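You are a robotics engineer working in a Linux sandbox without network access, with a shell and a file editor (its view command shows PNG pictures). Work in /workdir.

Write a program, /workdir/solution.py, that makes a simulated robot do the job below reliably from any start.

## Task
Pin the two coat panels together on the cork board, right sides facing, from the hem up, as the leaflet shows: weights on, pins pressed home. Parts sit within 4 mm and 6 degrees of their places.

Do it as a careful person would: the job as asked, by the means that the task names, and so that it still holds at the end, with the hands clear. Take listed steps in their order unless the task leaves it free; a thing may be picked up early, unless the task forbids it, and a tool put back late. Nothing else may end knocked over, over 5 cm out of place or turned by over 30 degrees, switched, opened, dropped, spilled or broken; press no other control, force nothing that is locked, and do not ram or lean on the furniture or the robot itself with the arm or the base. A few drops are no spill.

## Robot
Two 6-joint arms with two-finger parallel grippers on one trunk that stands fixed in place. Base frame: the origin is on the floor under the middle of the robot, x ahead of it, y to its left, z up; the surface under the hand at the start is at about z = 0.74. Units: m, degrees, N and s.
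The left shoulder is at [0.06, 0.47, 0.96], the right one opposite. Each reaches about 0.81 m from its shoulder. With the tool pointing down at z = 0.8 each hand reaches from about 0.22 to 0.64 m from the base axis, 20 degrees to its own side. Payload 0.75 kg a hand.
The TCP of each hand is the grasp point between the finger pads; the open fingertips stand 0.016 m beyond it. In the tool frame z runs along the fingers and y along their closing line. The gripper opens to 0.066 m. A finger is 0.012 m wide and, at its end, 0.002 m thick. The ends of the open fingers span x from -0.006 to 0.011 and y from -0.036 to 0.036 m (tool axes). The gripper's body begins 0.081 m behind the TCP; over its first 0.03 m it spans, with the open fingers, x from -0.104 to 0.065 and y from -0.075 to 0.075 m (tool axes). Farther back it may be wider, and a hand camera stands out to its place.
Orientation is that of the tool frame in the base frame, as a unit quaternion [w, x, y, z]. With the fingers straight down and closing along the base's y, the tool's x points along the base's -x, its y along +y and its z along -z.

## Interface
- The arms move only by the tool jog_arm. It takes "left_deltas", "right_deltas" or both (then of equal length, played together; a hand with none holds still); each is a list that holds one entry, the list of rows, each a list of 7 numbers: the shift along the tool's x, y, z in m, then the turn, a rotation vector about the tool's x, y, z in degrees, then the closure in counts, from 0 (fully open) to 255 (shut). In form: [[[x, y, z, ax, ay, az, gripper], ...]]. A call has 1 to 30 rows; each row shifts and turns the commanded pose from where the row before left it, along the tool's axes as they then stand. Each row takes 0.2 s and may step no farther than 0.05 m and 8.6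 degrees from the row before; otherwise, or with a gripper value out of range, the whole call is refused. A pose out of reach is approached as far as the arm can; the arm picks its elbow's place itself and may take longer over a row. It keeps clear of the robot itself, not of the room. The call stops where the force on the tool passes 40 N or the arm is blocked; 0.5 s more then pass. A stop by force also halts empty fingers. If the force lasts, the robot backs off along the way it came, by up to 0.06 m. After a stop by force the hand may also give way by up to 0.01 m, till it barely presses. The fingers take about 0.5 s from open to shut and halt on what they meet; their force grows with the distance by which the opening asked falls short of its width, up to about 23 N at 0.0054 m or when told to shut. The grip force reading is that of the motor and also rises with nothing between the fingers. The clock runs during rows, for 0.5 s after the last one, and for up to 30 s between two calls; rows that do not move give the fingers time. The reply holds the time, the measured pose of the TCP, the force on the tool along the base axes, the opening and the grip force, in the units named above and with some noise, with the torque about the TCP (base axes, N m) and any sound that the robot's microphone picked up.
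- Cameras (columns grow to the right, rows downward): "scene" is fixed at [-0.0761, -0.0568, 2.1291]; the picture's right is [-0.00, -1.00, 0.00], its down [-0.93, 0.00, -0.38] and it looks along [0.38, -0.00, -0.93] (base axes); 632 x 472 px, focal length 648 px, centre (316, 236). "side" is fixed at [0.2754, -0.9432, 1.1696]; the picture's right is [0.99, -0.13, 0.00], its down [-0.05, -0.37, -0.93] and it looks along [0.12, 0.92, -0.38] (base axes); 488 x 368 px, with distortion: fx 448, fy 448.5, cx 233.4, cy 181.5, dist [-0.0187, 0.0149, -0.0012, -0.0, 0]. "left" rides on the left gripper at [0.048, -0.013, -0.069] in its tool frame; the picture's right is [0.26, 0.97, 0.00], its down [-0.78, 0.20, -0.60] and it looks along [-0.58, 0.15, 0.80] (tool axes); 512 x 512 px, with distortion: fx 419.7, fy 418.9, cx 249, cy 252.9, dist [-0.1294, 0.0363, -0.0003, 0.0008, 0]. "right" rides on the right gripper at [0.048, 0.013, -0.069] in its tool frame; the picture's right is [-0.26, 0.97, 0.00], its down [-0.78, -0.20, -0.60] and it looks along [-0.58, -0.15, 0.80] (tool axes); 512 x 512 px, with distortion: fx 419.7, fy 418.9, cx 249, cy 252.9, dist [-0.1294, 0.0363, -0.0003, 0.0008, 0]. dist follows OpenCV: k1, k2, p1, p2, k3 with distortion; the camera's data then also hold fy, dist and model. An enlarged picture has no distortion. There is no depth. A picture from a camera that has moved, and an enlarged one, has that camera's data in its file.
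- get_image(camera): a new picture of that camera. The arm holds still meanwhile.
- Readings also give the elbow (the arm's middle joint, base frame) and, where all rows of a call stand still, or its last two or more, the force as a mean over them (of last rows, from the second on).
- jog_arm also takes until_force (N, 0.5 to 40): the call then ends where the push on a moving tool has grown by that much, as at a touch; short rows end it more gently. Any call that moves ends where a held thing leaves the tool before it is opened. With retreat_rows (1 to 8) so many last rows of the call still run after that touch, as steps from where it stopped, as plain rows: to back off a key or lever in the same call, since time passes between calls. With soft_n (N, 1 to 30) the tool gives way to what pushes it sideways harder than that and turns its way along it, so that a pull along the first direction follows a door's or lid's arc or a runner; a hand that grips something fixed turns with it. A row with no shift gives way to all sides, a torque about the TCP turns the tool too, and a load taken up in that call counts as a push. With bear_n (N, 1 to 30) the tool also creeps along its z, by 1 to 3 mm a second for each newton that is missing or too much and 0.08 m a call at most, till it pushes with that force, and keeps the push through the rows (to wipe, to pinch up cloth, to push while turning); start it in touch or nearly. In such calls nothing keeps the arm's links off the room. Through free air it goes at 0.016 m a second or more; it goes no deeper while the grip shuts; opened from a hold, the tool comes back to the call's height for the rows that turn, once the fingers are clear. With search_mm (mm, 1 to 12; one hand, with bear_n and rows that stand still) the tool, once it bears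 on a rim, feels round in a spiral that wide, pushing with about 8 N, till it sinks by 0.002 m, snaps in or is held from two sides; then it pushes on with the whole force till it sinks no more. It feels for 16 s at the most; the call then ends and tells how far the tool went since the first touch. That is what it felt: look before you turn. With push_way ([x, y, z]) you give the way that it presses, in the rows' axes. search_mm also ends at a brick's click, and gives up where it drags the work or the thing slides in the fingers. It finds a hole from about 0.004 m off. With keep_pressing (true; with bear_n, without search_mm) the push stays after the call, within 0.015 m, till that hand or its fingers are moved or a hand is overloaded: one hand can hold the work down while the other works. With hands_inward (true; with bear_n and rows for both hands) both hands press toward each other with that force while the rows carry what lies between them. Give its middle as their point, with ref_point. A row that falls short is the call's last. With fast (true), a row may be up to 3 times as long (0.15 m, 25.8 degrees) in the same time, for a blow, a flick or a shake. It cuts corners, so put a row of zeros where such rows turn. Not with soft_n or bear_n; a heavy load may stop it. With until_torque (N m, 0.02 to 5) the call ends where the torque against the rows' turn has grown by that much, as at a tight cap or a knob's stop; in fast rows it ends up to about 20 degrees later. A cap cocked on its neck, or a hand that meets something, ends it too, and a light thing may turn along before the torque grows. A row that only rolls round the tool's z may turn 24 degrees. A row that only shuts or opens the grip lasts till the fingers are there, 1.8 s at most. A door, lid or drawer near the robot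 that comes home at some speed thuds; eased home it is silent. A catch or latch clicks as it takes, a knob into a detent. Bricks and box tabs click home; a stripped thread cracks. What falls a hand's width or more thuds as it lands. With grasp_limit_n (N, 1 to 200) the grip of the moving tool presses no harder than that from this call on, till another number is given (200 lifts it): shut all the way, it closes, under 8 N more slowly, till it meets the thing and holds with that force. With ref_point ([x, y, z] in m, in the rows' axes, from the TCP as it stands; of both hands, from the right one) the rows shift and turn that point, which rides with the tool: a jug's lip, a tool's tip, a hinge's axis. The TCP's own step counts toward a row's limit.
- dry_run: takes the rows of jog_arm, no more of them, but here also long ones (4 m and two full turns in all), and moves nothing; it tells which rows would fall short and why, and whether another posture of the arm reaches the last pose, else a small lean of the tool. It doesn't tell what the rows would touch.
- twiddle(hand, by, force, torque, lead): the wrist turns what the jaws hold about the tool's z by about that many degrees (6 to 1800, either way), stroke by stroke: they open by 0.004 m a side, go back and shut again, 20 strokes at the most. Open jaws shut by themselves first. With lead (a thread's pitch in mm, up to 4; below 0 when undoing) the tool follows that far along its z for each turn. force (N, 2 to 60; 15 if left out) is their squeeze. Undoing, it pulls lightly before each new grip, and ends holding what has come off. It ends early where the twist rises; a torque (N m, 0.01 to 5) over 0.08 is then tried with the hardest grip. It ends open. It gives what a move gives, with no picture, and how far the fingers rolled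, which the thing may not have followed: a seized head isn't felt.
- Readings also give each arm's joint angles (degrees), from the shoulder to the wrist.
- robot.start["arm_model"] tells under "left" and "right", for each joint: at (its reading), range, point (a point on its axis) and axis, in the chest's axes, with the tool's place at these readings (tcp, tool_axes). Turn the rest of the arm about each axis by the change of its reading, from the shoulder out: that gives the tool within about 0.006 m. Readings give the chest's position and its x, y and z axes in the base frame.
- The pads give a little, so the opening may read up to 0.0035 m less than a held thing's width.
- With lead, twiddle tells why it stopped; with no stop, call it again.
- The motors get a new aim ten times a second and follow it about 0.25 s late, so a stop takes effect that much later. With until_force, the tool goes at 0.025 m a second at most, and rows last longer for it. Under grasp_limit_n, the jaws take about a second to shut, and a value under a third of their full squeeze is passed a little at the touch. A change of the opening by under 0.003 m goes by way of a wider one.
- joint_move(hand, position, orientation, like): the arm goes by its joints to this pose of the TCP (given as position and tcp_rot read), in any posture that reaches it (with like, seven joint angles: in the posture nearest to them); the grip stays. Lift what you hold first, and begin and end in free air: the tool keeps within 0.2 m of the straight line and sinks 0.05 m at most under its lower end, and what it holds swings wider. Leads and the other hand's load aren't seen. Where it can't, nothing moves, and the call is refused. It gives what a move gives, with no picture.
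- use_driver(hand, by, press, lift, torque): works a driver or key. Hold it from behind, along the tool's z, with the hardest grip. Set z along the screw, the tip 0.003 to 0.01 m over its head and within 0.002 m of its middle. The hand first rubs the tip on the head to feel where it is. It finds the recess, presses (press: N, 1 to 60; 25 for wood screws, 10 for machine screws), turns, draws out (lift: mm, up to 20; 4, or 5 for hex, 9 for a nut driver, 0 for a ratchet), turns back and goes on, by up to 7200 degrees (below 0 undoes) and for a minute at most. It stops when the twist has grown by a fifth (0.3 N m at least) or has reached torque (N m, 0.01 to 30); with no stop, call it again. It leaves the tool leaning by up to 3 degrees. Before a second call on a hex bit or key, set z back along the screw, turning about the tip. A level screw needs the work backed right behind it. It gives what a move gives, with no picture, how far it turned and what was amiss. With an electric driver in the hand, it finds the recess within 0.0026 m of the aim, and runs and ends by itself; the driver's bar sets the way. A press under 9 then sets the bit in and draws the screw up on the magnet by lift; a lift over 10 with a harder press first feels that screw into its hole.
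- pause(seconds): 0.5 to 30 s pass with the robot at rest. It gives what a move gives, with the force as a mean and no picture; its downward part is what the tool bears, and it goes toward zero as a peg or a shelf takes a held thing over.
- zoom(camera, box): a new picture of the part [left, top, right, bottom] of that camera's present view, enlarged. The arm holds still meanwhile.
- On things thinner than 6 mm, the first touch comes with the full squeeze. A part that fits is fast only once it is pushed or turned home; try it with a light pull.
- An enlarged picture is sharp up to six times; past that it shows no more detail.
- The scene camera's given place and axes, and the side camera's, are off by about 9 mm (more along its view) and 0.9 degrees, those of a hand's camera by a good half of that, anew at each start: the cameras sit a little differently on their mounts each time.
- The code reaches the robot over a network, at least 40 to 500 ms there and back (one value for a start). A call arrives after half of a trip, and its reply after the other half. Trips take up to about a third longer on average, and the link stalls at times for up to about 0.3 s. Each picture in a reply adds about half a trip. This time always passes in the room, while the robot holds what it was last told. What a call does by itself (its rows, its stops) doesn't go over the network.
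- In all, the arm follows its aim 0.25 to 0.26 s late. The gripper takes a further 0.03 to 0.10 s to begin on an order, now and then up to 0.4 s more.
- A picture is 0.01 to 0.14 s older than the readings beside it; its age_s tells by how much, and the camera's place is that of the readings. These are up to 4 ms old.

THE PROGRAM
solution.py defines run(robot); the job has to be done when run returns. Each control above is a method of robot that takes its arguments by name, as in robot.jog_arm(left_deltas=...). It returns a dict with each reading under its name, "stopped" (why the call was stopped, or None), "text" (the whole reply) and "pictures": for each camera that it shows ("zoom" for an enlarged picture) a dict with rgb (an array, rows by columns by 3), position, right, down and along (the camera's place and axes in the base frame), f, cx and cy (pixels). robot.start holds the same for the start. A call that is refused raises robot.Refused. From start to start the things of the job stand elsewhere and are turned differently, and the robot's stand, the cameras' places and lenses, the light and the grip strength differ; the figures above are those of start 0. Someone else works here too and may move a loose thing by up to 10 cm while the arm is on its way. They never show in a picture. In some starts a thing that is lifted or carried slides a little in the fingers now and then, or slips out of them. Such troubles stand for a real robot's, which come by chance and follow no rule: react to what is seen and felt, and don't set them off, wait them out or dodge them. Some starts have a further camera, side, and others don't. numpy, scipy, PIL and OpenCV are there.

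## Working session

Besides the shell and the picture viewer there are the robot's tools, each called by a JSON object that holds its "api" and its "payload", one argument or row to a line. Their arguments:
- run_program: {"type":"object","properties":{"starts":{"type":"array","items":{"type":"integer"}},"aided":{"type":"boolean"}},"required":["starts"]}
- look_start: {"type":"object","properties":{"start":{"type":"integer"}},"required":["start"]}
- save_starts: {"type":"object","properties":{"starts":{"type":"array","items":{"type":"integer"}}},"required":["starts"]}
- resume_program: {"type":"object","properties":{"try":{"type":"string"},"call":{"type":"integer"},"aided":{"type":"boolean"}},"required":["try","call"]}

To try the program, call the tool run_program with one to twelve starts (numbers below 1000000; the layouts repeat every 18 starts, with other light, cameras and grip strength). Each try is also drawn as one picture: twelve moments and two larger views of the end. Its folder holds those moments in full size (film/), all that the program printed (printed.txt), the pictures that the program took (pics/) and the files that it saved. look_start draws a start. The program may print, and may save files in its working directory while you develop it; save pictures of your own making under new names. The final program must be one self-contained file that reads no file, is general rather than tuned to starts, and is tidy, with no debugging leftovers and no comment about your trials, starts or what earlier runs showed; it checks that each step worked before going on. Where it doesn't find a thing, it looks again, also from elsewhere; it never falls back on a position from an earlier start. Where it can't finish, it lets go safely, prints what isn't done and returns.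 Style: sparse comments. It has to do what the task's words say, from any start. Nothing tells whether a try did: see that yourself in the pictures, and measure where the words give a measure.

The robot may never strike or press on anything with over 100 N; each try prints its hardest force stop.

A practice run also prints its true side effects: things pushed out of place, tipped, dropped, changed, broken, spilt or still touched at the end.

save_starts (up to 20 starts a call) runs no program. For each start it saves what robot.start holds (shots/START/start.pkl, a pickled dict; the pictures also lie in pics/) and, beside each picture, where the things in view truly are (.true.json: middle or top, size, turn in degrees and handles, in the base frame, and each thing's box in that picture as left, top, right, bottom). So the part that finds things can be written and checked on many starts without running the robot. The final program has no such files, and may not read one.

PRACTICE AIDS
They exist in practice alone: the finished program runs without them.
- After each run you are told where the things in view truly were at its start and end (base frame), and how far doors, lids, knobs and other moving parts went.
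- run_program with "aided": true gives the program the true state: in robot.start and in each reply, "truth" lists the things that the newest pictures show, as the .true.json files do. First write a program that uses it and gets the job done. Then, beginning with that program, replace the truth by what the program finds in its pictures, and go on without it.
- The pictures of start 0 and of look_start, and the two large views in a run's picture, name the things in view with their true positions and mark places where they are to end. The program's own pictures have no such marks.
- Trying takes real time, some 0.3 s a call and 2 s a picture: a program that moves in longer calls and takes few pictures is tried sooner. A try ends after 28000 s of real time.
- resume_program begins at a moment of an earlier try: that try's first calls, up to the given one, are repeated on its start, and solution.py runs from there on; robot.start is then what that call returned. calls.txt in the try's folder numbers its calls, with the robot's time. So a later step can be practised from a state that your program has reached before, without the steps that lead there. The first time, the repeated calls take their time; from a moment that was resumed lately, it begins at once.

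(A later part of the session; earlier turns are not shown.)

{"api": "run_program", "payload": {
  "starts": [54,56,59,60,61,63,67,68,70,71,75,209],
  "aided": true
}}

```text
start 54: the program ran to its end; ended at 1434 s after 736 calls; force stops 0; side effects: none; picture: runs/050_start54/film.png
truly, at the start (base frame, m): trial side panel middle [0.443, 0.176, 0.764], turned -90.0 degrees; trial front panel middle [0.443, -0.229, 0.764], turned 90.0 degrees; brass cloth weight middle [0.392, 0.411, 0.762], turned 128.0 degrees; brass cloth weight middle [0.496, 0.348, 0.765], turned -176.0 degrees; push pin middle [0.33, -0.353, 0.768], turned -90.0 degrees; push pin middle [0.297, -0.408, 0.754], turned -176.0 degrees; push pin middle [0.36, -0.314, 0.754], turned 72.0 degrees; push pin middle [0.381, -0.463, 0.754], turned 99.0 degrees; push pin middle [0.415, -0.324, 0.754], turned 121.0 degrees; push pin middle [0.497, -0.461, 0.754], turned -70.0 degrees; push pin middle [0.501, -0.312, 0.754], turned 114.0 degrees; push pin middle [0.537, -0.436, 0.754], turned 64.0 degrees; push pin middle [0.584, -0.38, 0.754], turned 54.0 degrees; pinning board middle [0.44, -0.04, 0.761], turned -90.0 degrees; seam kit board middle [0.44, -0.04, 0.752], turned -90.0 degrees
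truly, at the end (base frame, m): trial side panel middle [0.445, -0.038, 0.766], turned -90.0 degrees; trial front panel middle [0.445, -0.067, 0.768], turned -90.0 degrees; brass cloth weight middle [0.39, -0.024, 0.783], turned -20.0 degrees; brass cloth weight middle [0.328, -0.015, 0.783], turned 141.0 degrees; push pin middle [0.435, -0.071, 0.772], turned -136.0 degrees; push pin middle [0.524, -0.069, 0.773], turned 104.0 degrees; push pin middle [0.495, -0.067, 0.772], turned 127.0 degrees; push pin middle [0.346, -0.086, 0.773], turned 136.0 degrees; push pin middle [0.316, -0.091, 0.773], turned 146.0 degrees; push pin middle [0.376, -0.081, 0.773], turned 170.0 degrees; push pin middle [0.405, -0.076, 0.772], turned 135.0 degrees; push pin middle [0.465, -0.067, 0.772], turned -160.0 degrees; push pin middle [0.554, -0.065, 0.772], turned 130.0 degrees
Setback: the pin does not go into its hole.

start 56: the program ran to its end; ended at 1325 s after 656 calls; force stops 0; side effects: none; picture: runs/050_start56/film.png
truly, at the start (base frame, m): trial side panel middle [0.443, 0.226, 0.764], turned -90.0 degrees; trial front panel middle [0.443, -0.179, 0.764], turned 90.0 degrees; brass cloth weight middle [0.277, 0.347, 0.765], turned -121.0 degrees; brass cloth weight middle [0.488, 0.335, 0.765], turned 14.0 degrees; push pin middle [0.265, -0.297, 0.754], turned -143.0 degrees; push pin middle [0.277, -0.396, 0.754], turned -15.0 degrees; push pin middle [0.345, -0.26, 0.754], turned 96.0 degrees; push pin middle [0.434, -0.402, 0.754], turned 159.0 degrees; push pin middle [0.426, -0.276, 0.754], turned -99.0 degrees; push pin middle [0.489, -0.388, 0.755], turned -18.0 degrees; push pin middle [0.481, -0.252, 0.754], turned 114.0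 degrees; push pin middle [0.517, -0.381, 0.754], turned -147.0 degrees; push pin middle [0.564, -0.312, 0.754], turned -144.0 degrees; pinning board middle [0.44, 0.01, 0.761], turned -90.0 degrees; seam kit board middle [0.44, 0.01, 0.752], turned -90.0 degrees; seam leaflet middle [0.756, 0.073, 0.873], turned -91.0 degrees
truly, at the end (base frame, m): trial side panel middle [0.443, 0.011, 0.766], turned -90.0 degrees; trial front panel middle [0.444, -0.018, 0.768], turned -90.0 degrees; brass cloth weight middle [0.389, 0.025, 0.783], turned -137.0 degrees; brass cloth weight middle [0.326, 0.034, 0.783], turned -30.0 degrees; push pin middle [0.314, -0.041, 0.772], turned -158.0 degrees; push pin middle [0.277, -0.396, 0.754], turned -15.0 degrees; push pin middle [0.344, -0.036, 0.772], turned 136.0 degrees; push pin middle [0.404, -0.027, 0.772], turned 135.0 degrees; push pin middle [0.433, -0.022, 0.772], turned 168.0 degrees; push pin middle [0.374, -0.032, 0.773], turned 169.0 degrees; push pin middle [0.481, -0.252, 0.754], turned 114.0 degrees; push pin middle [0.517, -0.381, 0.754], turned -147.0 degrees; push pin middle [0.564, -0.312, 0.754], turned -144.0 degrees
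Setback: the brass weight is not where it was.
Setback: there is no way to grip the white pin.
Setback: there is no way to grip the white pin.
Setback: there is no way to grip the white pin.
Setback: there is no way to grip the white pin.
Setback: there is no way to grip the white pin.
Setback: there is no way to grip the white pin.
Setback: there is no way to grip the white pin.

start 59: the program ran to its end; ended at 1423 s after 660 calls; force stops 0; side effects: none; picture: runs/050_start59/film.png
truly, at the start (base frame, m): trial side panel middle [0.543, 0.226, 0.764], turned -90.0 degrees; trial front panel middle [0.543, -0.179, 0.764], turned 90.0 degrees; brass cloth weight middle [0.451, 0.337, 0.765], turned 60.0 degrees; brass cloth weight middle [0.623, 0.464, 0.761], turned -56.0 degrees; push pin middle [0.463, -0.241, 0.754], turned 39.0 degrees; push pin middle [0.412, -0.386, 0.754], turned 172.0 degrees; push pin middle [0.493, -0.277, 0.754], turned -108.0 degrees; push pin middle [0.486, -0.386, 0.754], turned -23.0 degrees; push pin middle [0.53, -0.303, 0.768], turned -90.0 degrees; push pin middle [0.591, -0.405, 0.754], turned -34.0 degrees; push pin middle [0.634, -0.288, 0.769], turned 117.0 degrees; push pin middle [0.659, -0.407, 0.754], turned -26.0 degrees; push pin middle [0.667, -0.249, 0.754], turned -166.0 degrees; pinning board middle [0.54, 0.01, 0.761], turned -90.0 degrees; seam kit board middle [0.54, 0.01, 0.752], turned -90.0 degrees
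truly, at the end (base frame, m): trial side panel middle [0.542, 0.011, 0.766], turned -90.0 degrees; trial front panel middle [0.541, -0.018, 0.768], turned -90.0 degrees; brass cloth weight middle [0.422, 0.035, 0.783], turned 26.0 degrees; brass cloth weight middle [0.487, 0.027, 0.783], turned 163.0 degrees; push pin middle [0.532, -0.022, 0.773], turned 145.0 degrees; push pin middle [0.621, -0.02, 0.773], turned 162.0 degrees; push pin middle [0.413, -0.041, 0.772], turned -62.0 degrees; push pin middle [0.502, -0.027, 0.772], turned 168.0 degrees; push pin middle [0.472, -0.032, 0.772], turned 169.0 degrees; push pin middle [0.442, -0.036, 0.773], turned 170.0 degrees
Setback: the brass weight slipped.
Setback: the white pin was stuck in the block.
Setback: there is no way to get there with the right hand.

start 60: the program ran to its end; ended at 1481 s after 691 calls; force stops 0; side effects: none; picture: runs/050_start60/film.png
truly, at the start (base frame, m): trial side panel middle [0.493, 0.176, 0.764], turned -90.0 degrees; trial front panel middle [0.493, -0.229, 0.764], turned 90.0 degrees; brass cloth weight middle [0.426, 0.389, 0.765], turned 63.0 degrees; brass cloth weight middle [0.594, 0.317, 0.765], turned 23.0 degrees; push pin middle [0.352, -0.372, 0.755], turned -5.0 degrees; push pin middle [0.386, -0.463, 0.754], turned 32.0 degrees; push pin middle [0.43, -0.353, 0.768], turned -90.0 degrees; push pin middle [0.453, -0.432, 0.754], turned 0.0 degrees; push pin middle [0.48, -0.353, 0.768], turned -90.0 degrees; push pin middle [0.505, -0.398, 0.768], turned -90.0 degrees; push pin middle [0.53, -0.353, 0.768], turned -90.0 degrees; push pin middle [0.606, -0.458, 0.754], turned -107.0 degrees; push pin middle [0.61, -0.315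, 0.754], turned -44.0 degrees; pinning board middle [0.49, -0.04, 0.761], turned -90.0 degrees; seam kit board middle [0.49, -0.04, 0.752], turned -90.0 degrees
truly, at the end (base frame, m): trial side panel middle [0.495, -0.039, 0.766], turned -90.0 degrees; trial front panel middle [0.495, -0.068, 0.768], turned -90.0 degrees; brass cloth weight middle [0.376, -0.016, 0.783], turned 29.0 degrees; brass cloth weight middle [0.44, -0.023, 0.783], turned -13.0 degrees; push pin middle [0.603, -0.066, 0.772], turned 131.0 degrees; push pin middle [0.425, -0.082, 0.773], turned -167.0 degrees; push pin middle [0.543, -0.068, 0.772], turned 74.0 degrees; push pin middle [0.514, -0.068, 0.773], turned 74.0 degrees; push pin middle [0.365, -0.091, 0.772], turned -60.0 degrees; push pin middle [0.395, -0.087, 0.772], turned -47.0 degrees; push pin middle [0.454, -0.077, 0.772], turned -49.0 degrees; push pin middle [0.573, -0.07, 0.772], turned 169.0 degrees; push pin middle [0.484, -0.072, 0.772], turned 165.0 degrees
Setback: the weight is not on its ring.
Setback: there is no way to grip the white pin.

start 61: the program ran to its end; ended at 824 s after 303 calls; force stops 0; side effects: none; picture: runs/050_start61/film.png
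truly, at the start (base frame, m): trial side panel middle [0.443, 0.276, 0.764], turned -90.0 degrees; trial front panel middle [0.443, -0.129, 0.764], turned 90.0 degrees; brass cloth weight middle [0.394, 0.472, 0.765], turned 33.0 degrees; brass cloth weight middle [0.559, 0.413, 0.765], turned -83.0 degrees; push pin middle [0.304, -0.202, 0.754], turned -95.0 degrees; push pin middle [0.269, -0.284, 0.754], turned -48.0 degrees; push pin middle [0.364, -0.215, 0.754], turned -128.0 degrees; push pin middle [0.392, -0.341, 0.754], turned 105.0 degrees; push pin middle [0.43, -0.253, 0.768], turned -90.0 degrees; push pin middle [0.457, -0.376, 0.754], turned 95.0 degrees; push pin middle [0.48, -0.253, 0.768], turned -90.0 degrees; push pin middle [0.516, -0.341, 0.754], turned 76.0 degrees; push pin middle [0.567, -0.261, 0.754], turned 90.0 degrees; pinning board middle [0.44, 0.06, 0.761], turned -90.0 degrees; seam kit board middle [0.44, 0.06, 0.752], turned -90.0 degrees
truly, at the end (base frame, m): trial side panel middle [0.442, 0.061, 0.766], turned -90.0 degrees; trial front panel middle [0.443, 0.032, 0.768], turned -90.0 degrees; brass cloth weight middle [0.44, 0.192, 0.762], turned 2.0 degrees; brass cloth weight middle [0.326, 0.085, 0.783], turned -151.0 degrees; push pin middle [0.304, -0.202, 0.754], turned -95.0 degrees; push pin middle [0.269, -0.284, 0.754], turned -48.0 degrees; push pin middle [0.364, -0.215, 0.754], turned -128.0 degrees; push pin middle [0.392, -0.341, 0.754], turned 105.0 degrees; push pin middle [0.43, -0.253, 0.768], turned -90.0 degrees; push pin middle [0.457, -0.376, 0.754], turned 95.0 degrees; push pin middle [0.48, -0.253, 0.768], turned -90.0 degrees; push pin middle [0.516, -0.341, 0.754], turned 76.0 degrees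; push pin middle [0.567, -0.261, 0.754], turned 90.0 degrees
Setback: the brass weight slipped.
Setback: there is no way to get hold of a brass weight.
Setback: there is no way to get hold of a brass weight.
Setback: no brass weight is in sight.
Setback: there is no way to get hold of a brass weight.
Setback: there is no way to get hold of a brass weight.
Setback: there is no way to get hold of a brass weight.

start 63: the program ran to its end; ended at 1208 s after 555 calls; force stops 1, the hardest at 40 N; side effects: none; picture: runs/050_start63/film.png
truly, at the start (base frame, m): trial side panel middle [0.493, 0.226, 0.764], turned -90.0 degrees; trial front panel middle [0.493, -0.179, 0.764], turned 90.0 degrees; brass cloth weight middle [0.373, 0.416, 0.765], turned 146.0 degrees; brass cloth weight middle [0.55, 0.362, 0.765], turned 50.0 degrees; push pin middle [0.378, -0.254, 0.755], turned -143.0 degrees; push pin middle [0.304, -0.34, 0.745], turned 171.0 degrees; push pin middle [0.422, -0.241, 0.755], turned 131.0 degrees; push pin middle [0.465, -0.382, 0.755], turned -54.0 degrees; push pin middle [0.452, -0.27, 0.755], turned 61.0 degrees; push pin middle [0.505, -0.348, 0.768], turned -90.0 degrees; push pin middle [0.53, -0.303, 0.768], turned -90.0 degrees; push pin middle [0.536, -0.378, 0.755], turned 115.0 degrees; push pin middle [0.56, -0.259, 0.755], turned 78.0 degrees; pinning board middle [0.49, 0.01, 0.761], turned -90.0 degrees; seam kit board middle [0.49, 0.01, 0.752], turned -90.0 degrees
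truly, at the end (base frame, m): trial side panel middle [0.492, 0.011, 0.766], turned -90.0 degrees; trial front panel middle [0.492, -0.017, 0.768], turned -90.0 degrees; brass cloth weight middle [0.439, 0.026, 0.783], turned 108.0 degrees; brass cloth weight middle [0.375, 0.036, 0.783], turned 9.0 degrees; push pin middle [0.364, -0.04, 0.772], turned 82.0 degrees; push pin middle [0.304, -0.34, 0.745], turned 171.0 degrees; push pin middle [0.453, -0.026, 0.772], turned 141.0 degrees; push pin middle [0.452, -0.27, 0.755], turned 61.0 degrees; push pin middle [0.423, -0.031, 0.772], turned -47.0 degrees; push pin middle [0.393, -0.036, 0.773], turned -43.0 degrees; push pin middle [0.536, -0.378, 0.755], turned 115.0 degrees; push pin middle [0.482, -0.021, 0.773], turned 134.0 degrees
Setback: the brass weight slipped.
Setback: there is no way to grip the white pin.
Setback: there is no way to grip the white pin.
Setback: there is no way to grip the white pin.
Setback: there is no way to grip the white pin.
Setback: there is no way to grip the white pin.
Setback: there is no way to grip the white pin.
Setback: there is no way to grip the white pin.

start 67: the program ran to its end; ended at 2116 s after 942 calls; force stops 0; side effects: none; picture: runs/050_start67/film.png
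truly, at the start (base frame, m): trial side panel middle [0.443, 0.276, 0.764], turned -90.0 degrees; trial front panel middle [0.443, -0.129, 0.764], turned 90.0 degrees; brass cloth weight middle [0.409, 0.445, 0.765], turned 49.0 degrees; brass cloth weight middle [0.543, 0.395, 0.765], turned -60.0 degrees; push pin middle [0.292, -0.275, 0.754], turned -90.0 degrees; push pin middle [0.279, -0.301, 0.754], turned 75.0 degrees; push pin middle [0.38, -0.253, 0.768], turned -90.0 degrees; push pin middle [0.362, -0.329, 0.755], turned -120.0 degrees; push pin middle [0.421, -0.223, 0.754], turned -87.0 degrees; push pin middle [0.438, -0.381, 0.754], turned -118.0 degrees; push pin middle [0.48, -0.253, 0.768], turned -90.0 degrees; push pin middle [0.476, -0.349, 0.754], turned 96.0 degrees; push pin middle [0.566, -0.227, 0.754], turned -140.0 degrees; pinning board middle [0.44, 0.06, 0.761], turned -90.0 degrees; seam kit board middle [0.44, 0.06, 0.752], turned -90.0 degrees
truly, at the end (base frame, m): trial side panel middle [0.445, 0.06, 0.766], turned -90.0 degrees; trial front panel middle [0.445, 0.031, 0.768], turned -90.0 degrees; brass cloth weight middle [0.39, 0.075, 0.783], turned 2.0 degrees; brass cloth weight middle [0.328, 0.084, 0.783], turned -136.0 degrees; push pin middle [0.435, 0.027, 0.773], turned -163.0 degrees; push pin middle [0.465, 0.031, 0.773], turned 132.0 degrees; push pin middle [0.38, -0.248, 0.768], turned -107.0 degrees; push pin middle [0.495, 0.031, 0.772], turned 173.0 degrees; push pin middle [0.421, -0.223, 0.755], turned -87.0 degrees; push pin middle [0.405, 0.022, 0.773], turned 139.0 degrees; push pin middle [0.346, 0.013, 0.772], turned -47.0 degrees; push pin middle [0.376, 0.017, 0.772], turned 140.0 degrees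; push pin middle [0.316, 0.008, 0.772], turned 174.0 degrees
Setback: the pin slipped.
Setback: the pin slipped.
Setback: the right hand missed the white pin.
Setback: the pin slipped.
Setback: the pin slipped.
Setback: the pin slipped.
Setback: the pin slipped.
Setback: the white pin slipped.
Setback: the pin slipped.
Setback: the pin slipped.
Setback: the pin slipped.
Setback: the pin slipped.

start 68: the program ran to its end; ended at 1410 s after 706 calls; force stops 0; side effects: none; picture: runs/050_start68/film.png
truly, at the start (base frame, m): trial side panel middle [0.443, 0.276, 0.764], turned -90.0 degrees; trial front panel middle [0.443, -0.129, 0.764], turned 90.0 degrees; brass cloth weight middle [0.388, 0.458, 0.765], turned 127.0 degrees; brass cloth weight middle [0.459, 0.457, 0.765], turned -79.0 degrees; push pin middle [0.293, -0.28, 0.754], turned 90.0 degrees; push pin middle [0.358, -0.366, 0.754], turned 18.0 degrees; push pin middle [0.38, -0.253, 0.768], turned -90.0 degrees; push pin middle [0.432, -0.34, 0.754], turned -6.0 degrees; push pin middle [0.418, -0.208, 0.754], turned 119.0 degrees; push pin middle [0.471, -0.325, 0.754], turned -58.0 degrees; push pin middle [0.477, -0.234, 0.768], turned -79.0 degrees; push pin middle [0.575, -0.335, 0.755], turned -30.0 degrees; push pin middle [0.515, -0.223, 0.754], turned 119.0 degrees; seam kit board middle [0.44, 0.06, 0.752], turned -90.0 degrees; pinning board middle [0.44, 0.06, 0.761], turned -90.0 degrees
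truly, at the end (base frame, m): trial side panel middle [0.443, 0.061, 0.766], turned -90.0 degrees; trial front panel middle [0.443, 0.032, 0.768], turned -90.0 degrees; brass cloth weight middle [0.389, 0.075, 0.783], turned 78.0 degrees; brass cloth weight middle [0.325, 0.086, 0.783], turned -134.0 degrees; push pin middle [0.433, 0.028, 0.772], turned 44.0 degrees; push pin middle [0.373, 0.018, 0.773], turned 141.0 degrees; push pin middle [0.403, 0.023, 0.773], turned 67.0 degrees; push pin middle [0.463, 0.032, 0.772], turned 170.0 degrees; push pin middle [0.314, 0.009, 0.772], turned 148.0 degrees; push pin middle [0.522, 0.029, 0.772], turned -162.0 degrees; push pin middle [0.344, 0.013, 0.773], turned -43.0 degrees; push pin middle [0.492, 0.032, 0.772], turned 160.0 degrees; push pin middle [0.552, 0.033, 0.773], turned -160.0 degrees
Setback: there is no way to set the white pin.
Setback: the pin does not go into its hole.
Setback: the white pin is not where it was.

start 70: the program ran to its end; ended at 1714 s after 813 calls; force stops 0; side effects: none; picture: runs/050_start70/film.png
truly, at the start (base frame, m): trial side panel middle [0.543, 0.226, 0.764], turned -90.0 degrees; trial front panel middle [0.543, -0.179, 0.764], turned 90.0 degrees; brass cloth weight middle [0.391, 0.38, 0.765], turned 33.0 degrees; brass cloth weight middle [0.585, 0.411, 0.765], turned -94.0 degrees; push pin middle [0.397, -0.247, 0.754], turned -129.0 degrees; push pin middle [0.394, -0.411, 0.754], turned -29.0 degrees; push pin middle [0.48, -0.303, 0.768], turned -90.0 degrees; push pin middle [0.456, -0.395, 0.754], turned 100.0 degrees; push pin middle [0.53, -0.303, 0.768], turned -90.0 degrees; push pin middle [0.566, -0.372, 0.754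], turned -66.0 degrees; push pin middle [0.559, -0.298, 0.769], turned 116.0 degrees; push pin middle [0.593, -0.451, 0.745], turned -125.0 degrees; push pin middle [0.666, -0.333, 0.754], turned -173.0 degrees; pinning board middle [0.54, 0.01, 0.761], turned -90.0 degrees; seam kit board middle [0.54, 0.01, 0.752], turned -90.0 degrees
truly, at the end (base frame, m): trial side panel middle [0.545, 0.011, 0.766], turned -90.0 degrees; trial front panel middle [0.545, -0.019, 0.768], turned -90.0 degrees; brass cloth weight middle [0.49, 0.026, 0.783], turned 0.0 degrees; brass cloth weight middle [0.428, 0.035, 0.783], turned -132.0 degrees; push pin middle [0.535, -0.022, 0.772], turned 167.0 degrees; push pin middle [0.565, -0.018, 0.772], turned -131.0 degrees; push pin middle [0.446, -0.037, 0.773], turned -47.0 degrees; push pin middle [0.476, -0.032, 0.772], turned 133.0 degrees; push pin middle [0.416, -0.042, 0.772], turned -63.0 degrees; push pin middle [0.624, -0.021, 0.772], turned 153.0 degrees; push pin middle [0.505, -0.027, 0.773], turned -12.0 degrees; push pin middle [0.595, -0.018, 0.772], turned 11.0 degrees; push pin middle [0.552, -0.19, 0.754], turned -98.0 degrees
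Setback: the weight is not on its ring.
Setback: the white pin was stuck in the block.
Setback: there is no way to get there with the right hand.
Setback: there is no way to set a red pin.
Setback: there is no way to set a red pin.
Setback: there is no way to set a red pin.
Setback: there is no way to set a red pin.
Setback: there is no way to set a red pin.
Setback: there is no way to set a red pin.

start 71: the program ran to its end; ended at 1377 s after 662 calls; force stops 0; side effects: none; picture: runs/050_start71/film.png
truly, at the start (base frame, m): trial side panel middle [0.443, 0.276, 0.764], turned -90.0 degrees; trial front panel middle [0.443, -0.129, 0.764], turned 90.0 degrees; brass cloth weight middle [0.381, 0.512, 0.761], turned -91.0 degrees; brass cloth weight middle [0.518, 0.386, 0.765], turned 139.0 degrees; push pin middle [0.301, -0.239, 0.754], turned -26.0 degrees; push pin middle [0.363, -0.344, 0.754], turned -61.0 degrees; push pin middle [0.377, -0.219, 0.754], turned -16.0 degrees; push pin middle [0.45, -0.37, 0.754], turned -102.0 degrees; push pin middle [0.426, -0.273, 0.768], turned 17.0 degrees; push pin middle [0.497, -0.358, 0.754], turned -143.0 degrees; push pin middle [0.48, -0.253, 0.768], turned -90.0 degrees; push pin middle [0.566, -0.363, 0.754], turned -37.0 degrees; push pin middle [0.584, -0.223, 0.754], turned 111.0 degrees; seam kit board middle [0.44, 0.06, 0.752], turned -90.0 degrees; pinning board middle [0.44, 0.06, 0.761], turned -90.0 degrees
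truly, at the end (base frame, m): trial side panel middle [0.444, 0.062, 0.766], turned -89.0 degrees; trial front panel middle [0.445, 0.033, 0.768], turned -89.0 degrees; brass cloth weight middle [0.39, 0.076, 0.783], turned 127.0 degrees; brass cloth weight middle [0.326, 0.085, 0.783], turned 105.0 degrees; push pin middle [0.554, 0.036, 0.772], turned 137.0 degrees; push pin middle [0.494, 0.034, 0.772], turned -171.0 degrees; push pin middle [0.524, 0.032, 0.773], turned -173.0 degrees; push pin middle [0.465, 0.034, 0.773], turned 170.0 degrees; push pin middle [0.316, 0.009, 0.773], turned -85.0 degrees; push pin middle [0.375, 0.019, 0.772], turned 170.0 degrees; push pin middle [0.346, 0.014, 0.773], turned -52.0 degrees; push pin middle [0.405, 0.024, 0.773], turned 167.0 degrees; push pin middle [0.435, 0.03, 0.773], turned 141.0 degrees
Setback: the red pin was stuck in the block.

start 75: the program ran to its end; ended at 1194 s after 561 calls; force stops 0; side effects: none; picture: runs/050_start75/film.png
truly, at the start (base frame, m): trial side panel middle [0.543, 0.226, 0.764], turned -90.0 degrees; trial front panel middle [0.543, -0.179, 0.764], turned 90.0 degrees; brass cloth weight middle [0.495, 0.41, 0.765], turned -112.0 degrees; brass cloth weight middle [0.568, 0.44, 0.765], turned 150.0 degrees; push pin middle [0.459, -0.273, 0.754], turned -109.0 degrees; push pin middle [0.455, -0.348, 0.768], turned -90.0 degrees; push pin middle [0.505, -0.252, 0.754], turned -113.0 degrees; push pin middle [0.526, -0.361, 0.768], turned -107.0 degrees; push pin middle [0.555, -0.266, 0.754], turned -137.0 degrees; push pin middle [0.555, -0.348, 0.768], turned -90.0 degrees; push pin middle [0.58, -0.303, 0.768], turned -90.0 degrees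; push pin middle [0.678, -0.4, 0.754], turned -138.0 degrees; push pin middle [0.598, -0.248, 0.754], turned 92.0 degrees; pinning board middle [0.54, 0.01, 0.761], turned -90.0 degrees; seam kit board middle [0.54, 0.01, 0.752], turned -90.0 degrees
truly, at the end (base frame, m): trial side panel middle [0.539, 0.011, 0.766], turned -90.0 degrees; trial front panel middle [0.538, -0.018, 0.768], turned -90.0 degrees; brass cloth weight middle [0.422, 0.036, 0.783], turned -147.0 degrees; brass cloth weight middle [0.485, 0.027, 0.783], turned 106.0 degrees; push pin middle [0.529, -0.022, 0.772], turned 170.0 degrees; push pin middle [0.499, -0.027, 0.773], turned -45.0 degrees; push pin middle [0.558, -0.019, 0.772], turned 165.0 degrees; push pin middle [0.618, -0.021, 0.772], turned 136.0 degrees; push pin middle [0.409, -0.04, 0.772], turned 154.0 degrees; push pin middle [0.469, -0.032, 0.773], turned -50.0 degrees; push pin middle [0.439, -0.036, 0.772], turned -47.0 degrees; push pin middle [0.588, -0.019, 0.773], turned 157.0 degrees; push pin middle [0.648, -0.018, 0.772], turned 132.0 degrees
Setback: the brass weight is not where it was.
Setback: the white pin was stuck in the block.

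start 209: the program ran to its end; ended at 1171 s after 591 calls; force stops 0; side effects: none; picture: runs/050_start209/film.png
truly, at the start (base frame, m): trial side panel middle [0.543, 0.276, 0.764], turned -90.0 degrees; trial front panel middle [0.543, -0.129, 0.764], turned 90.0 degrees; brass cloth weight middle [0.43, 0.411, 0.765], turned -96.0 degrees; brass cloth weight middle [0.595, 0.515, 0.761], turned 50.0 degrees; push pin middle [0.368, -0.217, 0.754], turned -88.0 degrees; push pin middle [0.476, -0.348, 0.754], turned 131.0 degrees; push pin middle [0.456, -0.199, 0.754], turned -137.0 degrees; push pin middle [0.505, -0.298, 0.768], turned -90.0 degrees; push pin middle [0.496, -0.203, 0.754], turned -72.0 degrees; push pin middle [0.527, -0.325, 0.754], turned 63.0 degrees; push pin middle [0.592, -0.221, 0.754], turned 121.0 degrees; push pin middle [0.596, -0.361, 0.754], turned -176.0 degrees; push pin middle [0.675, -0.231, 0.754], turned -91.0 degrees; pinning board middle [0.54, 0.06, 0.761], turned -90.0 degrees; seam kit board middle [0.54, 0.06, 0.752], turned -90.0 degrees
truly, at the end (base frame, m): trial side panel middle [0.543, 0.061, 0.766], turned -90.0 degrees; trial front panel middle [0.543, 0.032, 0.768], turned -90.0 degrees; brass cloth weight middle [0.425, 0.086, 0.783], turned -137.0 degrees; brass cloth weight middle [0.488, 0.075, 0.783], turned -55.0 degrees; push pin middle [0.533, 0.028, 0.772], turned 167.0 degrees; push pin middle [0.563, 0.032, 0.772], turned 170.0 degrees; push pin middle [0.474, 0.018, 0.772], turned 165.0 degrees; push pin middle [0.444, 0.014, 0.773], turned -49.0 degrees; push pin middle [0.414, 0.009, 0.773], turned 157.0 degrees; push pin middle [0.593, 0.032, 0.773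], turned 132.0 degrees; push pin middle [0.622, 0.029, 0.773], turned 120.0 degrees; push pin middle [0.503, 0.023, 0.772], turned 101.0 degrees; push pin middle [0.652, 0.033, 0.772], turned 60.0 degrees
Setback: the white pin is not where it was.
```

```bash
cd /workdir && ./S 050
```

```text
== 050_start209
[349 1382/152] FAILURE the white pin is not where it was 
[580 2418/275] END True snaps 9
0:15@167 1:36@235 2:57@281 3:57@281 4:78@310 5:138@480 6:154@523 7:172@573 8:204@660 9:234@762 10:267@914 11:296@1070 12:344@1365 13:396@1572 14:448@1832 15:493@2062 16:541@2272 17:557@2337 18:557@2337 19:574@2407
[580 2418/275] TRUTH side [3 1 14] 0/0 front [3 -28 16] 0/0 b[0 1 31]/0 b[0 -1 31]/0 p[0 -1 20]/0 p[0 0 20]/0 p[0 0 20]/0 p[0 0 21]/0 p[0 0 21]/0 p[0 0 21]/0 p[0 -1 21]/1 p[0 0 20]/0 p[0 -1 20]/1
== 050_start54
[267 1038/101] FAILURE the pin does not go into its hole 
[715 3316/309] END True snaps 9
0:12@142 1:33@207 2:56@260 3:56@260 4:90@318 5:165@549 6:181@600 7:201@654 8:322@1240 9:352@1368 10:384@1514 11:456@1920 12:489@2186 13:546@2532 14:594@2762 15:643@2961 16:696@3271 17:711@3304 18:711@3304 19:711@3304
[715 3316/309] TRUTH side [5 -48 14] 0/0 front [5 -77 16] 0/0 b[2 -50 31]/0 b[3 -50 31]/0 p[2 -49 20]/0 p[2 -49 21]/1 p[2 -49 20]/0 p[2 -50 21]/0 p[-124 -101 21]/0 p[2 -49 21]/0 p[2 -49 20]/0 p[2 -49 20]/0 p[2 -49 20]/1
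== 050_start56
[251 820/186] FAILURE the brass weight is not where it was 
[511 2077/316] FAILURE there is no way to grip the white pin 
[532 2138/343] FAILURE there is no way to grip the white pin 
[553 2199/370] FAILURE there is no way to grip the white pin 
[575 2287/406] FAILURE there is no way to grip the white pin 
[597 2370/436] FAILURE there is no way to grip the white pin 
[619 2448/475] FAILURE there is no way to grip the white pin 
[640 2518/511] FAILURE there is no way to grip the white pin 
[645 2525/511] END False snaps 5
0:17@173 1:38@240 2:59@284 3:139@546 4:161@586 5:230@754 6:247@797 7:287@940 8:348@1201 9:396@1469 10:426@1593 11:456@1782 12:505@2052 13:641@2521
[645 2525/511] TRUTH side [3 51 14] 0/0 front [4 22 16] 0/0 b[1 49 31]/0 b[1 49 31]/0 p[0 50 20]/0 p[-163 -356 2]/90 p[0 50 20]/0 p[1 50 20]/1 p[0 50 20]/0 p[0 50 21]/0 p[41 -212 2]/90 p[77 -341 2]/90 p[124 -272 2]/90
== 050_start59
[145 487/75] STOPPED jog_arm stopped in row 1 (left hand): the held thing left the tool; the commanded p
[146 489/76] FAILURE the brass weight slipped 
[259 1025/132] FAILURE the white pin was stuck in the block 
[561 2583/269] FAILURE there is no way to get there with the right hand 
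[650 2895/345] END True snaps 9
0:13@163 1:34@222 2:55@270 3:55@270 4:84@328 5:135@461 6:160@541 7:177@604 8:215@722 9:311@1230 10:341@1373 11:372@1525 12:410@1797 13:440@1992 14:488@2274 15:534@2506 16:630@2843 17:645@2883 18:645@2883 19:645@2883
[650 2895/345] TRUTH side [2 1 14] 0/0 front [1 -28 16] 0/0 b[-3 0 31]/0 b[-1 1 31]/0 p[-1 -1 21]/0 p[-1 0 21]/1 p[-1 0 20]/0 p[-1 0 20]/0 p[-2 0 20]/0 p[-2 0 21]/0
== 050_start60
[195 622/76] FAILURE the weight is not on its ring 
[328 1141/147] FAILURE there is no way to grip the white pin 
[683 3204/318] END True snaps 9
0:15@155 1:36@211 2:57@259 3:57@259 4:97@320 5:178@567 6:231@748 7:249@800 8:291@963 9:321@1114 10:386@1442 11:447@1753 12:497@2010 13:533@2271 14:566@2555 15:599@2800 16:647@3077 17:662@3122 18:678@3193 19:678@3193
[683 3204/318] TRUTH side [5 1 14] 0/0 front [5 -28 16] 0/0 b[1 -1 31]/0 b[2 1 31]/0 p[1 0 20]/0 p[1 0 21]/0 p[0 0 20]/0 p[1 0 21]/0 p[1 0 20]/0 p[1 -1 20]/0 p[1 0 20]/0 p[1 0 20]/1 p[1 0 20]/0
== 050_start61
[142 491/71] STOPPED joint_move stopped (left hand): the held thing left the tool; the commanded pose is no
[145 495/71] FAILURE the brass weight slipped 
[159 549/93] FAILURE there is no way to get hold of a brass weight 
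[171 601/113] FAILURE there is no way to get hold of a brass weight 
[225 1048/274] FAILURE no brass weight is in sight 
[255 1174/330] FAILURE there is no way to get hold of a brass weight 
[284 1306/383] FAILURE there is no way to get hold of a brass weight 
[297 1375/408] FAILURE there is no way to get hold of a brass weight 
[301 1395/408] END False snaps 0
0:13@136 1:33@212 2:53@268 3:53@268 4:75@305 5:111@399 6:131@457 7:298@1392
[301 1395/408] TRUTH side [2 1 14] 0/0 front [3 -28 16] 0/0 b[0 132 10]/112 b[1 0 31]/0 p[-136 -262 2]/90 p[-171 -344 2]/90 p[-76 -275 2]/90 p[-48 -401 2]/90 p[-10 -313 16]/0 p[17 -436 2]/90 p[40 -313 16]/0 p[76 -401 2]/90 p[127 -321 2]/90
== 050_start63
[156 587/61] STOPPED joint_move stopped (left hand): the force on the tool passed its limit at 40 N (the re
[177 666/68] STOPPED jog_arm stopped in row 9 (left hand): the held thing left the tool; the commanded p
[178 669/69] FAILURE the brass weight slipped 
[436 1868/196] FAILURE there is no way to grip the white pin 
[454 1943/232] FAILURE there is no way to grip the white pin 
[471 2022/271] FAILURE there is no way to grip the white pin 
[489 2105/303] FAILURE there is no way to grip the white pin 
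[506 2176/335] FAILURE there is no way to grip the white pin 
[523 2256/368] FAILURE there is no way to grip the white pin 
[540 2342/400] FAILURE there is no way to grip the white pin 
[546 2351/400] END False snaps 6
0:13@147 1:33@205 2:53@255 3:53@255 4:74@287 5:170@637 6:207@786 7:224@834 8:260@1048 9:293@1167 10:325@1308 11:355@1465 12:401@1645 13:432@1850 14:541@2345
[546 2351/400] TRUTH side [2 1 14] 0/0 front [2 -27 16] 0/0 b[1 0 31]/0 b[0 1 31]/0 p[0 1 20]/0 p[-186 -350 -7]/90 p[0 1 20]/0 p[-38 -280 3]/90 p[-1 1 20]/0 p[-1 0 21]/0 p[46 -388 3]/90 p[-1 1 21]/1
== 050_start67
[287 981/113] STOPPED jog_arm stopped in row 7 (right hand): the held thing left the tool; the commanded 
[287 981/113] FAILURE the pin slipped 
[326 1220/150] STOPPED jog_arm stopped in row 12 (right hand): the held thing left the tool; the commanded
[327 1251/150] FAILURE the pin slipped 
[464 1915/235] FAILURE the right hand missed the white pin 
[505 2217/276] FAILURE the pin slipped 
[507 2222/276] STOPPED jog_arm stopped in row 1 (right hand): the held thing left the tool; the commanded 
[543 2490/315] FAILURE the pin slipped 
[683 3212/410] STOPPED jog_arm stopped in row 10 (right hand): the held thing left the tool; the commanded
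[684 3240/410] FAILURE the pin slipped 
[722 3470/448] FAILURE the pin slipped 
[724 3476/448] STOPPED jog_arm stopped in row 1 (right hand): the held thing left the tool; the commanded 
[750 3606/487] STOPPED jog_arm stopped in row 5 (right hand): the held thing left the tool; the commanded 
[751 3607/488] FAILURE the white pin slipped 
[797 4001/527] FAILURE the pin slipped 
[837 4408/570] STOPPED jog_arm stopped in row 8 (right hand): the held thing left the tool; the commanded 
[838 4417/570] FAILURE the pin slipped 
[877 4759/615] STOPPED jog_arm stopped in row 10 (right hand): the held thing left the tool; the commanded
[878 4771/615] FAILURE the pin slipped 
[919 5099/649] STOPPED jog_arm stopped in row 10 (right hand): the held thing left the tool; the commanded
[920 5119/649] FAILURE the pin slipped 
[927 5131/649] END False snaps 7
0:13@145 1:33@216 2:53@268 3:53@268 4:75@298 5:168@564 6:188@623 7:205@662 8:239@781 9:273@913 10:375@1511 11:406@1683 12:454@1871 13:608@2798 14:656@2985 15:921@5120
[927 5131/649] TRUTH side [5 0 14] 0/0 front [5 -29 16] 0/0 b[2 -1 31]/0 b[3 -1 31]/0 p[2 -2 21]/0 p[2 -1 21]/0 p[-60 -308 16]/0 p[2 -1 20]/0 p[-19 -283 3]/90 p[2 -1 21]/0 p[2 -1 20]/0 p[2 -1 20]/0 p[2 -1 20]/0
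== 050_start68
[408 1584/173] FAILURE there is no way to set the white pin 
[544 2038/232] FAILURE the pin does not go into its hole 
[569 2140/264] FAILURE the white pin is not where it was 
[693 2700/340] END True snaps 9
0:13@113 1:33@188 2:53@240 3:53@240 4:75@276 5:111@356 6:128@404 7:146@453 8:182@571 9:213@689 10:248@816 11:278@940 12:326@1136 13:361@1312 14:393@1533 15:616@2349 16:672@2615 17:689@2681 18:689@2681 19:689@2681
[693 2700/340] TRUTH side [3 1 14] 0/0 front [3 -28 16] 0/0 b[1 -1 31]/0 b[0 1 31]/0 p[0 -1 20]/0 p[-1 0 21]/0 p[0 0 21]/0 p[0 0 20]/0 p[0 0 20]/0 p[0 -1 20]/0 p[0 -1 21]/0 p[-1 0 20]/0 p[0 -1 21]/1
== 050_start70
[189 644/69] FAILURE the weight is not on its ring 
[317 1237/132] FAILURE the white pin was stuck in the block 
[694 3543/270] FAILURE there is no way to get there with the right hand 
[718 3597/298] FAILURE there is no way to set a red pin 
[734 3657/331] FAILURE there is no way to set a red pin 
[751 3730/363] FAILURE there is no way to set a red pin 
[768 3804/396] FAILURE there is no way to set a red pin 
[784 3873/429] FAILURE there is no way to set a red pin 
[800 3953/465] FAILURE there is no way to set a red pin 
[805 3977/465] END False snaps 8
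0:15@151 1:36@217 2:57@259 3:57@259 4:86@316 5:172@578 6:224@773 7:242@821 8:274@926 9:402@1843 10:464@2194 11:491@2314 12:521@2513 13:555@2755 14:612@3076 15:665@3457 16:801@3972
[805 3977/465] TRUTH side [5 1 14] 0/0 front [5 -29 16] 0/0 b[2 0 31]/0 b[3 0 31]/0 p[2 -1 20]/0 p[2 0 20]/0 p[2 -1 21]/0 p[2 0 20]/0 p[2 -1 20]/0 p[2 -1 20]/1 p[2 0 21]/0 p[2 0 20]/0 p[12 -200 2]/90
== 050_start71
[216 793/105] FAILURE the red pin was stuck in the block 
[640 2707/315] END True snaps 9
0:14@145 1:34@217 2:60@281 3:60@281 4:82@315 5:138@461 6:155@517 7:175@572 8:287@1071 9:321@1189 10:358@1338 11:392@1504 12:443@1705 13:470@1857 14:518@2082 15:570@2376 16:617@2615 17:636@2689 18:636@2689 19:636@2689
[640 2707/315] TRUTH side [4 2 14] 1/0 front [5 -27 16] 1/0 b[2 0 31]/0 b[1 0 31]/0 p[2 2 20]/0 p[1 2 20]/0 p[2 2 21]/1 p[2 2 21]/0 p[2 0 21]/0 p[1 1 20]/0 p[2 0 21]/0 p[2 1 21]/0 p[2 1 21]/0
== 050_start75
[122 435/59] FAILURE the brass weight is not where it was 
[283 1228/136] FAILURE the white pin was stuck in the block 
[552 2777/272] END True snaps 9
0:13@134 1:33@212 2:53@263 3:53@263 4:85@330 5:119@427 6:155@550 7:173@605 8:209@730 9:243@871 10:329@1438 11:361@1596 12:394@1796 13:424@2000 14:458@2218 15:490@2392 16:537@2722 17:550@2764 18:550@2764 19:550@2764
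[552 2777/272] TRUTH side [49 1 14] 0/0 front [48 -28 16] 0/0 b[-16 10 31]/0 b[47 1 31]/0 p[-14 -4 20]/0 p[-14 -9 21]/0 p[-14 1 20]/0 p[16 -5 20]/1 p[15 -4 20]/0 p[16 -5 21]/0 p[15 -4 20]/0 p[-14 -3 21]/0 p[46 -2 20]/0
```

```bash
cd /workdir && X="fix|seen|board|dump|starts|NOTE|RAISED"; echo == 56; W=150 ./R 050_start56 505 511 "$X|TRUTH"; echo == 63; W=150 ./R 050_start63 432 436 "$X|TRUTH"; echo == 60;  W=150 ./R 050_start60 321 328 "$X|TRUTH|wide|narrow"; echo == 63b; W=200 ./R 050_start63 135 180 "$X|shown"
```

```text
== 56
505 PIN 5 [0.99 0.88 -1.53] [0.32 0.65]
505 shown red pin 0.634 1.0 158 [-5.8 -30.7 27.5] [-0.6 0.3 -0.] [0.01 0.01 1.]
505 STEP 12 set pin 5 True clock 1035.5
505 cheapest set a white pin 1.625
505 fetch right white pin 1.625 tilt 54.0 h 2.438
505 cheapest grip the white pin 0.207
506 cheapest get there with the right hand 0.172
511 inspect white pin [74.12 -386.54 5.5] now [-0.31 0.46 -0.] 177.794
511 shown white pin 0.826 0.976 141 [73.8 -386.1 5.5] [32.2 -108.5 -108.5] [-0.55 0.84 -0.]
511 FAILURE there is no way to grip the white pin 
== 63
432 PIN 6 [0.11 0.04 -0.9] [-0.54 0.28]
432 shown white pin 0.445 0.952 169 [23.1 -27.9 28.1] [-0.3 -0.5 -0.] [-0.01 0. 1.]
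432 STEP 13 set pin 6 True clock 894.0
432 cheapest set a white pin 5.709
432 fetch right white pin 5.709 tilt 44.0 h 2.668
432 cheapest grip the white pin 4.527
433 cheapest get there with the right hand 0.366
436 inspect white pin [50.78 -386.03 5.5] now [0.3 0.43 -0.] 179.554
436 shown white pin 0.824 1.0 143 [51.1 -385.6 5.5] [56. 86.8 86.8] [0.91 0.41 -0.]
436 FAILURE there is no way to grip the white pin 
== 60
321 PIN 2 [0.64 0.23 -1.4] [0.15 0.6]
321 shown white pin 0.582 0.929 165 [-95.4 -46. 27.6] [-0.6 0.2 -0.] [0. 0.01 1.]
321 STEP 9 set pin 2 True clock 658.2
325 cheapest set a white pin 0.695
325 fetch right white pin 0.695 tilt 49.0 h -0.473
325 cheapest grip the white pin 0.141
326 cheapest get there with the right hand 0.141
328 inspect white pin [-100.36 -427.39 5.5] now [-2.76 -10.51 -9.] 80.977
328 shown white pin 0.411 0.583 55 [-103.1 -437.9 -3.5] [83.9 -38.3 -38.3] [-0.76 -0.65 -0.]
328 FAILURE there is no way to grip the white pin 
== 63b
136 narrow panel 0.898 [1.1 1.8 0.] [-0. 0. -0.]
136 wide panel 1.0 [1.2 -0.4 0.] [-0. 0. -0.]
136 push right [7.45 6.31 20.12] [5.09 -0.86 20.12] 25.0
136 cheapest get there with the right hand 0.179
138 r miss [0.3 0.4 0.5] 0.4 F [-4 -6 0] o 0.0
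139 r miss [0.2 1.2 1.7] 0.5 F [-5 -8 1] o 0.0
140 r miss [-0.2 1. 0.5] 0.4 F [4 7 4] o 0.0
141 r miss [0.1 0.6 0.7] 0.6 F [6 8 0] o 0.0
142 r miss [-0.2 0.2 0.8] 0.6 F [0 0 0] o 0.0
146 narrow panel 0.783 [1.9 0.6 0.] [-0. -0. -0.2]
146 wide panel 1.0 [1.8 -0.1 0.] [0. 0. -0.1]
146 push left [157.44 1.19 21.83] [152.28 -4.75 21.83] 50.0
146 cheapest get there with the left hand 2.704
150 l miss [2.6 -0.8 -0.9] 0.9 F [13 -8 0] o 0.0
151 l miss [2.3 2.7 -0.9] 0.5 F [5 -2 1] o 0.0
152 l miss [1.5 -0.6 -0.3] 0.5 F [-5 5 0] o 0.0
153 l miss [1.5 -0.8 -0.4] 0.6 F [4 -2 1] o 0.0
154 l miss [1.5 -0.8 -0.4] 0.7 F [5 -3 -2] o 0.0
156 STOPPED joint_move stopped (left hand): the force on the tool passed its limit at 40 N (the re
156 at [-39.14 50.26 65.05 -0.1 20.12 0.61] to [-39.15 26.29 72.27 -0.21 20.38 0.47] [0.4, 0.4, -2.6]
161 narrow panel 0.77 [-0.1 2.1 0.] [-0. 0. -0.2]
161 wide panel 1.0 [0.1 1.5 0.] [0. 0. -0.2]
161 push right [-12.55 6.26 20.12] [-13.75 -1.19 20.12] 25.0
161 cheapest get there with the right hand 0.141
163 r miss [0.8 0.4 0.6] 0.4 F [-1 -1 3] o 0.0
164 r miss [0.5 1.9 0.4] 0.5 F [-2 -3 0] o 0.0
165 r miss [1. 0.9 0.6] 0.5 F [-1 -1 2] o 0.0
166 r miss [1. -0.1 0.8] 0.6 F [-2 -4 1] o 0.0
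170 narrow panel 0.827 [-0.1 0.5 0.] [-0. -0. 0.1]
170 wide panel 1.0 [0. -0.3 0.] [0. 0. 0.1]
170 STEP 5 lay the narrow panel True clock 341.7
170 cheapest set a brass weight 0.135
170 fetch left brass weight 0.135 tilt 0.0 h -8.0
170 cheapest grip the brass weight 0.072
171 cheapest get there with the left hand 0.072
173 inspect brass weight [60.17 352.25 14.] now [0.24 -0.02 -0.] 0.0
173 cheapest grip the brass weight 0.073
174 l miss [-0.2 -0.1 -0.8] 0.1 F [-2 -1 -2] o 39.0
175 l miss [-0.3 0.8 -0.2] 0.1 F [-1 -1 -1] o 39.0
176 l miss [-0.2 0.7 0.2] 0.0 F [-3 2 0] o 30.5
177 STOPPED jog_arm stopped in row 9 (left hand): the held thing left the tool; the commanded p
178 held [-2.2 -0.1 -1.2] [-0.2 -4.6 -0.] 0.024
178 FAILURE the brass weight slipped 
179 TRUTH side [3 0 14] 0/0 front [3 -28 16] 0/0 b[-117 406 13]/0 b[58 351 13]/0 p[-112 -264 3]/90 p[-186 -350 -7]/90 p[-68 -251 3]/90 p[-25 -392 3]/90 p[-38 -280 3]/90 p[15 -358 16]/0 p[40 -313 16]/0
```

```bash
cd /workdir && X="fix|seen|board|dump|starts|NOTE|RAISED|cheapest|shown|wide|narrow|loose"; W=110 ./R 050_start67 273 345 "$X|TRUTH"; echo ...;  W=110 ./R 050_start67 454 600 "$X|TRUTH|r miss|poise|press|hole"; grep -h TRUTH runs/050_start67/log.txt | tr -s ' ' | sed 's/\[ /[/g'| grep -oE "^\[[0-9]+|p\[(-[56][0-9]|[34][0-9]) -[23][0-9]+ [0-9]+\]/[0-9]+" | xargs
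```

```text
273 PIN 2 [0.5 0.04 -1.35] [0.71 0.95]
273 STEP 9 set pin 2 True clock 524.6
277 fetch right white pin 0.672 tilt 49.0 h -0.473
280 inspect white pin [-60.17 -312.39 23.99] now [-0.36 1.08 0.02] 1.921
281 r miss [-0.4 -0.3 -0.6] 0.2 F [0 0 -1] o 18.0
282 r miss [-0.9 -0. 1.1] 0.3 F [-4 -2 0] o 18.0
283 r miss [0.4 -0. 0.9] 0.1 F [2 0 -1] o 18.0
284 r miss [1.7 2. 1.7] 0.6 F [3 2 -1] o 9.6
285 tug 5.5 [0.02 -0.22 0.72] 47.679 [4.8, 2.0, -4.4] 9.6
286 tug 5.5 [-0.15 -0.11 1.63] 47.725 [6.2, 1.8, -6.3] 9.6
287 STOPPED jog_arm stopped in row 7 (right hand): the held thing left the tool; the commanded 
287 tug 12.0 [0.22 -0.38 13.58] 47.752 [-2.8, -0.7, 0.5] 2.6
287 FAILURE the pin slipped 
304 fetch right white pin 0.671 tilt 49.0 h -0.473
307 inspect white pin [-60.78 -307.67 24.] now [0.17 0.91 0.01] 2.566
308 r miss [-0.3 -0.1 -1.1] 0.3 F [0 1 -1] o 17.4
309 r miss [-0.4 -0.3 -0.1] 0.2 F [-1 -2 0] o 17.4
310 r miss [-0.4 -1.5 -0.6] 0.3 F [-4 -2 1] o 9.6
311 tug 5.5 [-0.18 0.01 0.19] 47.728 [7.5, 2.3, -4.3] 9.6
312 tug 5.5 [-0.35 -0.01 0.29] 47.75 [10.3, 4.2, -3.2] 9.6
317 inspect white pin [-60.61 -306.76 24.] now [0.34 -0.89 -0.] 0.928
318 r miss [-0.1 -0.4 -0.6] 0.3 F [3 2 -1] o 16.5
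319 r miss [-0.7 0.1 1.2] 0.2 F [-5 -2 0] o 16.5
320 r miss [0.5 0.1 1.1] 0.2 F [-2 -1 0] o 16.5
321 r miss [0.9 -0.8 1.1] 0.3 F [1 -2 2] o 9.9
323 tug 6.0 [-1.3 0.64 4.44] 15.822 [2.9, 3.0, -2.4] 12.5
325 tug 6.0 [-1.34 1.27 8.22] 31.262 [-5.8, -2.8, 5.4] 12.8
326 STOPPED jog_arm stopped in row 12 (right hand): the held thing left the tool; the commanded
327 tug 8.0 [2.55 -2.57 11.66] 43.561 [1.7, -0.2, 3.0] 4.3
327 FAILURE the pin slipped 
...
454 PIN 5 [1.22 -0.31 -1.3] [0.28 -0.17]
454 STEP 12 set pin 5 True clock 942.8
458 fetch right white pin 2.271 tilt 57.0 h -0.589
461 inspect white pin [-156.16 -361.31 5.5] now [-1.21 0.28 -0.] 1.0
464 FAILURE the right hand missed the white pin 
481 fetch right white pin 3.946 tilt 44.0 h -0.332
484 inspect white pin [-62.24 -307.29 24.] now [0.09 -0.09 0.] 0.954
489 tug 5.5 [-0.43 -0.14 0.46] 44.131 [4.3, 2.2, -5.1] 9.9
490 tug 5.5 [-0.54 1.09 2.54] 44.036 [1.8, -3.2, -4.2] 9.9
491 tug 12.0 [-1.11 -2.16 8.58] 44.492 [2.3, 5.3, -1.1] 9.9
497 inspect white pin [-62.15 -307.38 24.] now [0.18 -0.17 0.] 1.074
503 tug 6.0 [-0.88 0.7 4.04] 15.964 [0.4, 1.7, -0.7] 12.5
505 tug 6.0 [4.32 0.5 15.7] 31.957 [-2.2, -2.5, 10.2] 2.3
505 FAILURE the pin slipped 
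507 STOPPED jog_arm stopped in row 1 (right hand): the held thing left the tool; the commanded 
522 fetch right white pin 6.946 tilt 44.0 h -0.332
525 inspect white pin [-62.37 -307.17 23.99] now [-0.11 -0.55 0.01] 1.985
529 tug 5.5 [-0.32 0.05 0.13] 45.136 [5.5, 5.6, -5.5] 9.6
530 tug 5.5 [-0.45 -0.24 0.23] 45.275 [1.5, 1.9, -3.3] 9.6
535 inspect white pin [-62.49 -307.72 24.] now [0.48 0.31 0.] 1.839
541 tug 6.0 [-1.67 0.72 3.61] 15.735 [-1.1, 2.4, -1.4] 12.5
543 tug 6.0 [4.67 -2.83 13.19] 31.226 [-3.3, -8.1, 11.0] 4.1
543 FAILURE the pin slipped 
560 restage right white pin [-157.4 -360.9 5.5] [76.1 57.3 57.3] to [0. -200. 5.5] [64.3 -76.6 -76.6] hold [11
563 inspect white pin [-157.39 -360.89 5.5] now [0.19 0.15 -0.] 1.223
569 held [0.5 0.9 -1.1] [-1.3 0.1 -0.] 0.01
574 held [-0.1 -0. 0.1] [0.4 1.2 0.] 0.01
578 fetch right white pin 1.213 tilt 54.0 h -0.562
583 inspect white pin [0. -200. 5.5] now [1. 1.94 0.] 0.187
588 held [0.1 1. 0.1] [0.8 3.2 -0.] 0.01
589 REFUSED joint_move it found no way there; nothing moved
594 REFUSED joint_move it found no way there; nothing moved
598 sight [0. -0.1 0.1] [0.2 -2.2 -0.] point [0.65 1.26 10.73] axis [-1.06 -2.3]
[288 p[-60 -308 16]/1 [328 p[-60 -308 16]/0 [465 p[-60 -308 16]/0 [506 p[-60 -308 16]/0 [544 p[-60 -308 16]/1 [685 p[-60 -308 16]/0 [723 p[-60 -308 16]/0 [752 p[-60 -308 16]/0 [798 p[-60 -308 16]/0 [839 p[-60 -308 16]/0 [879 p[-60 -308 16]/0 [921 p[-60 -308 16]/0 [927 p[-60 -308 16]/0
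```

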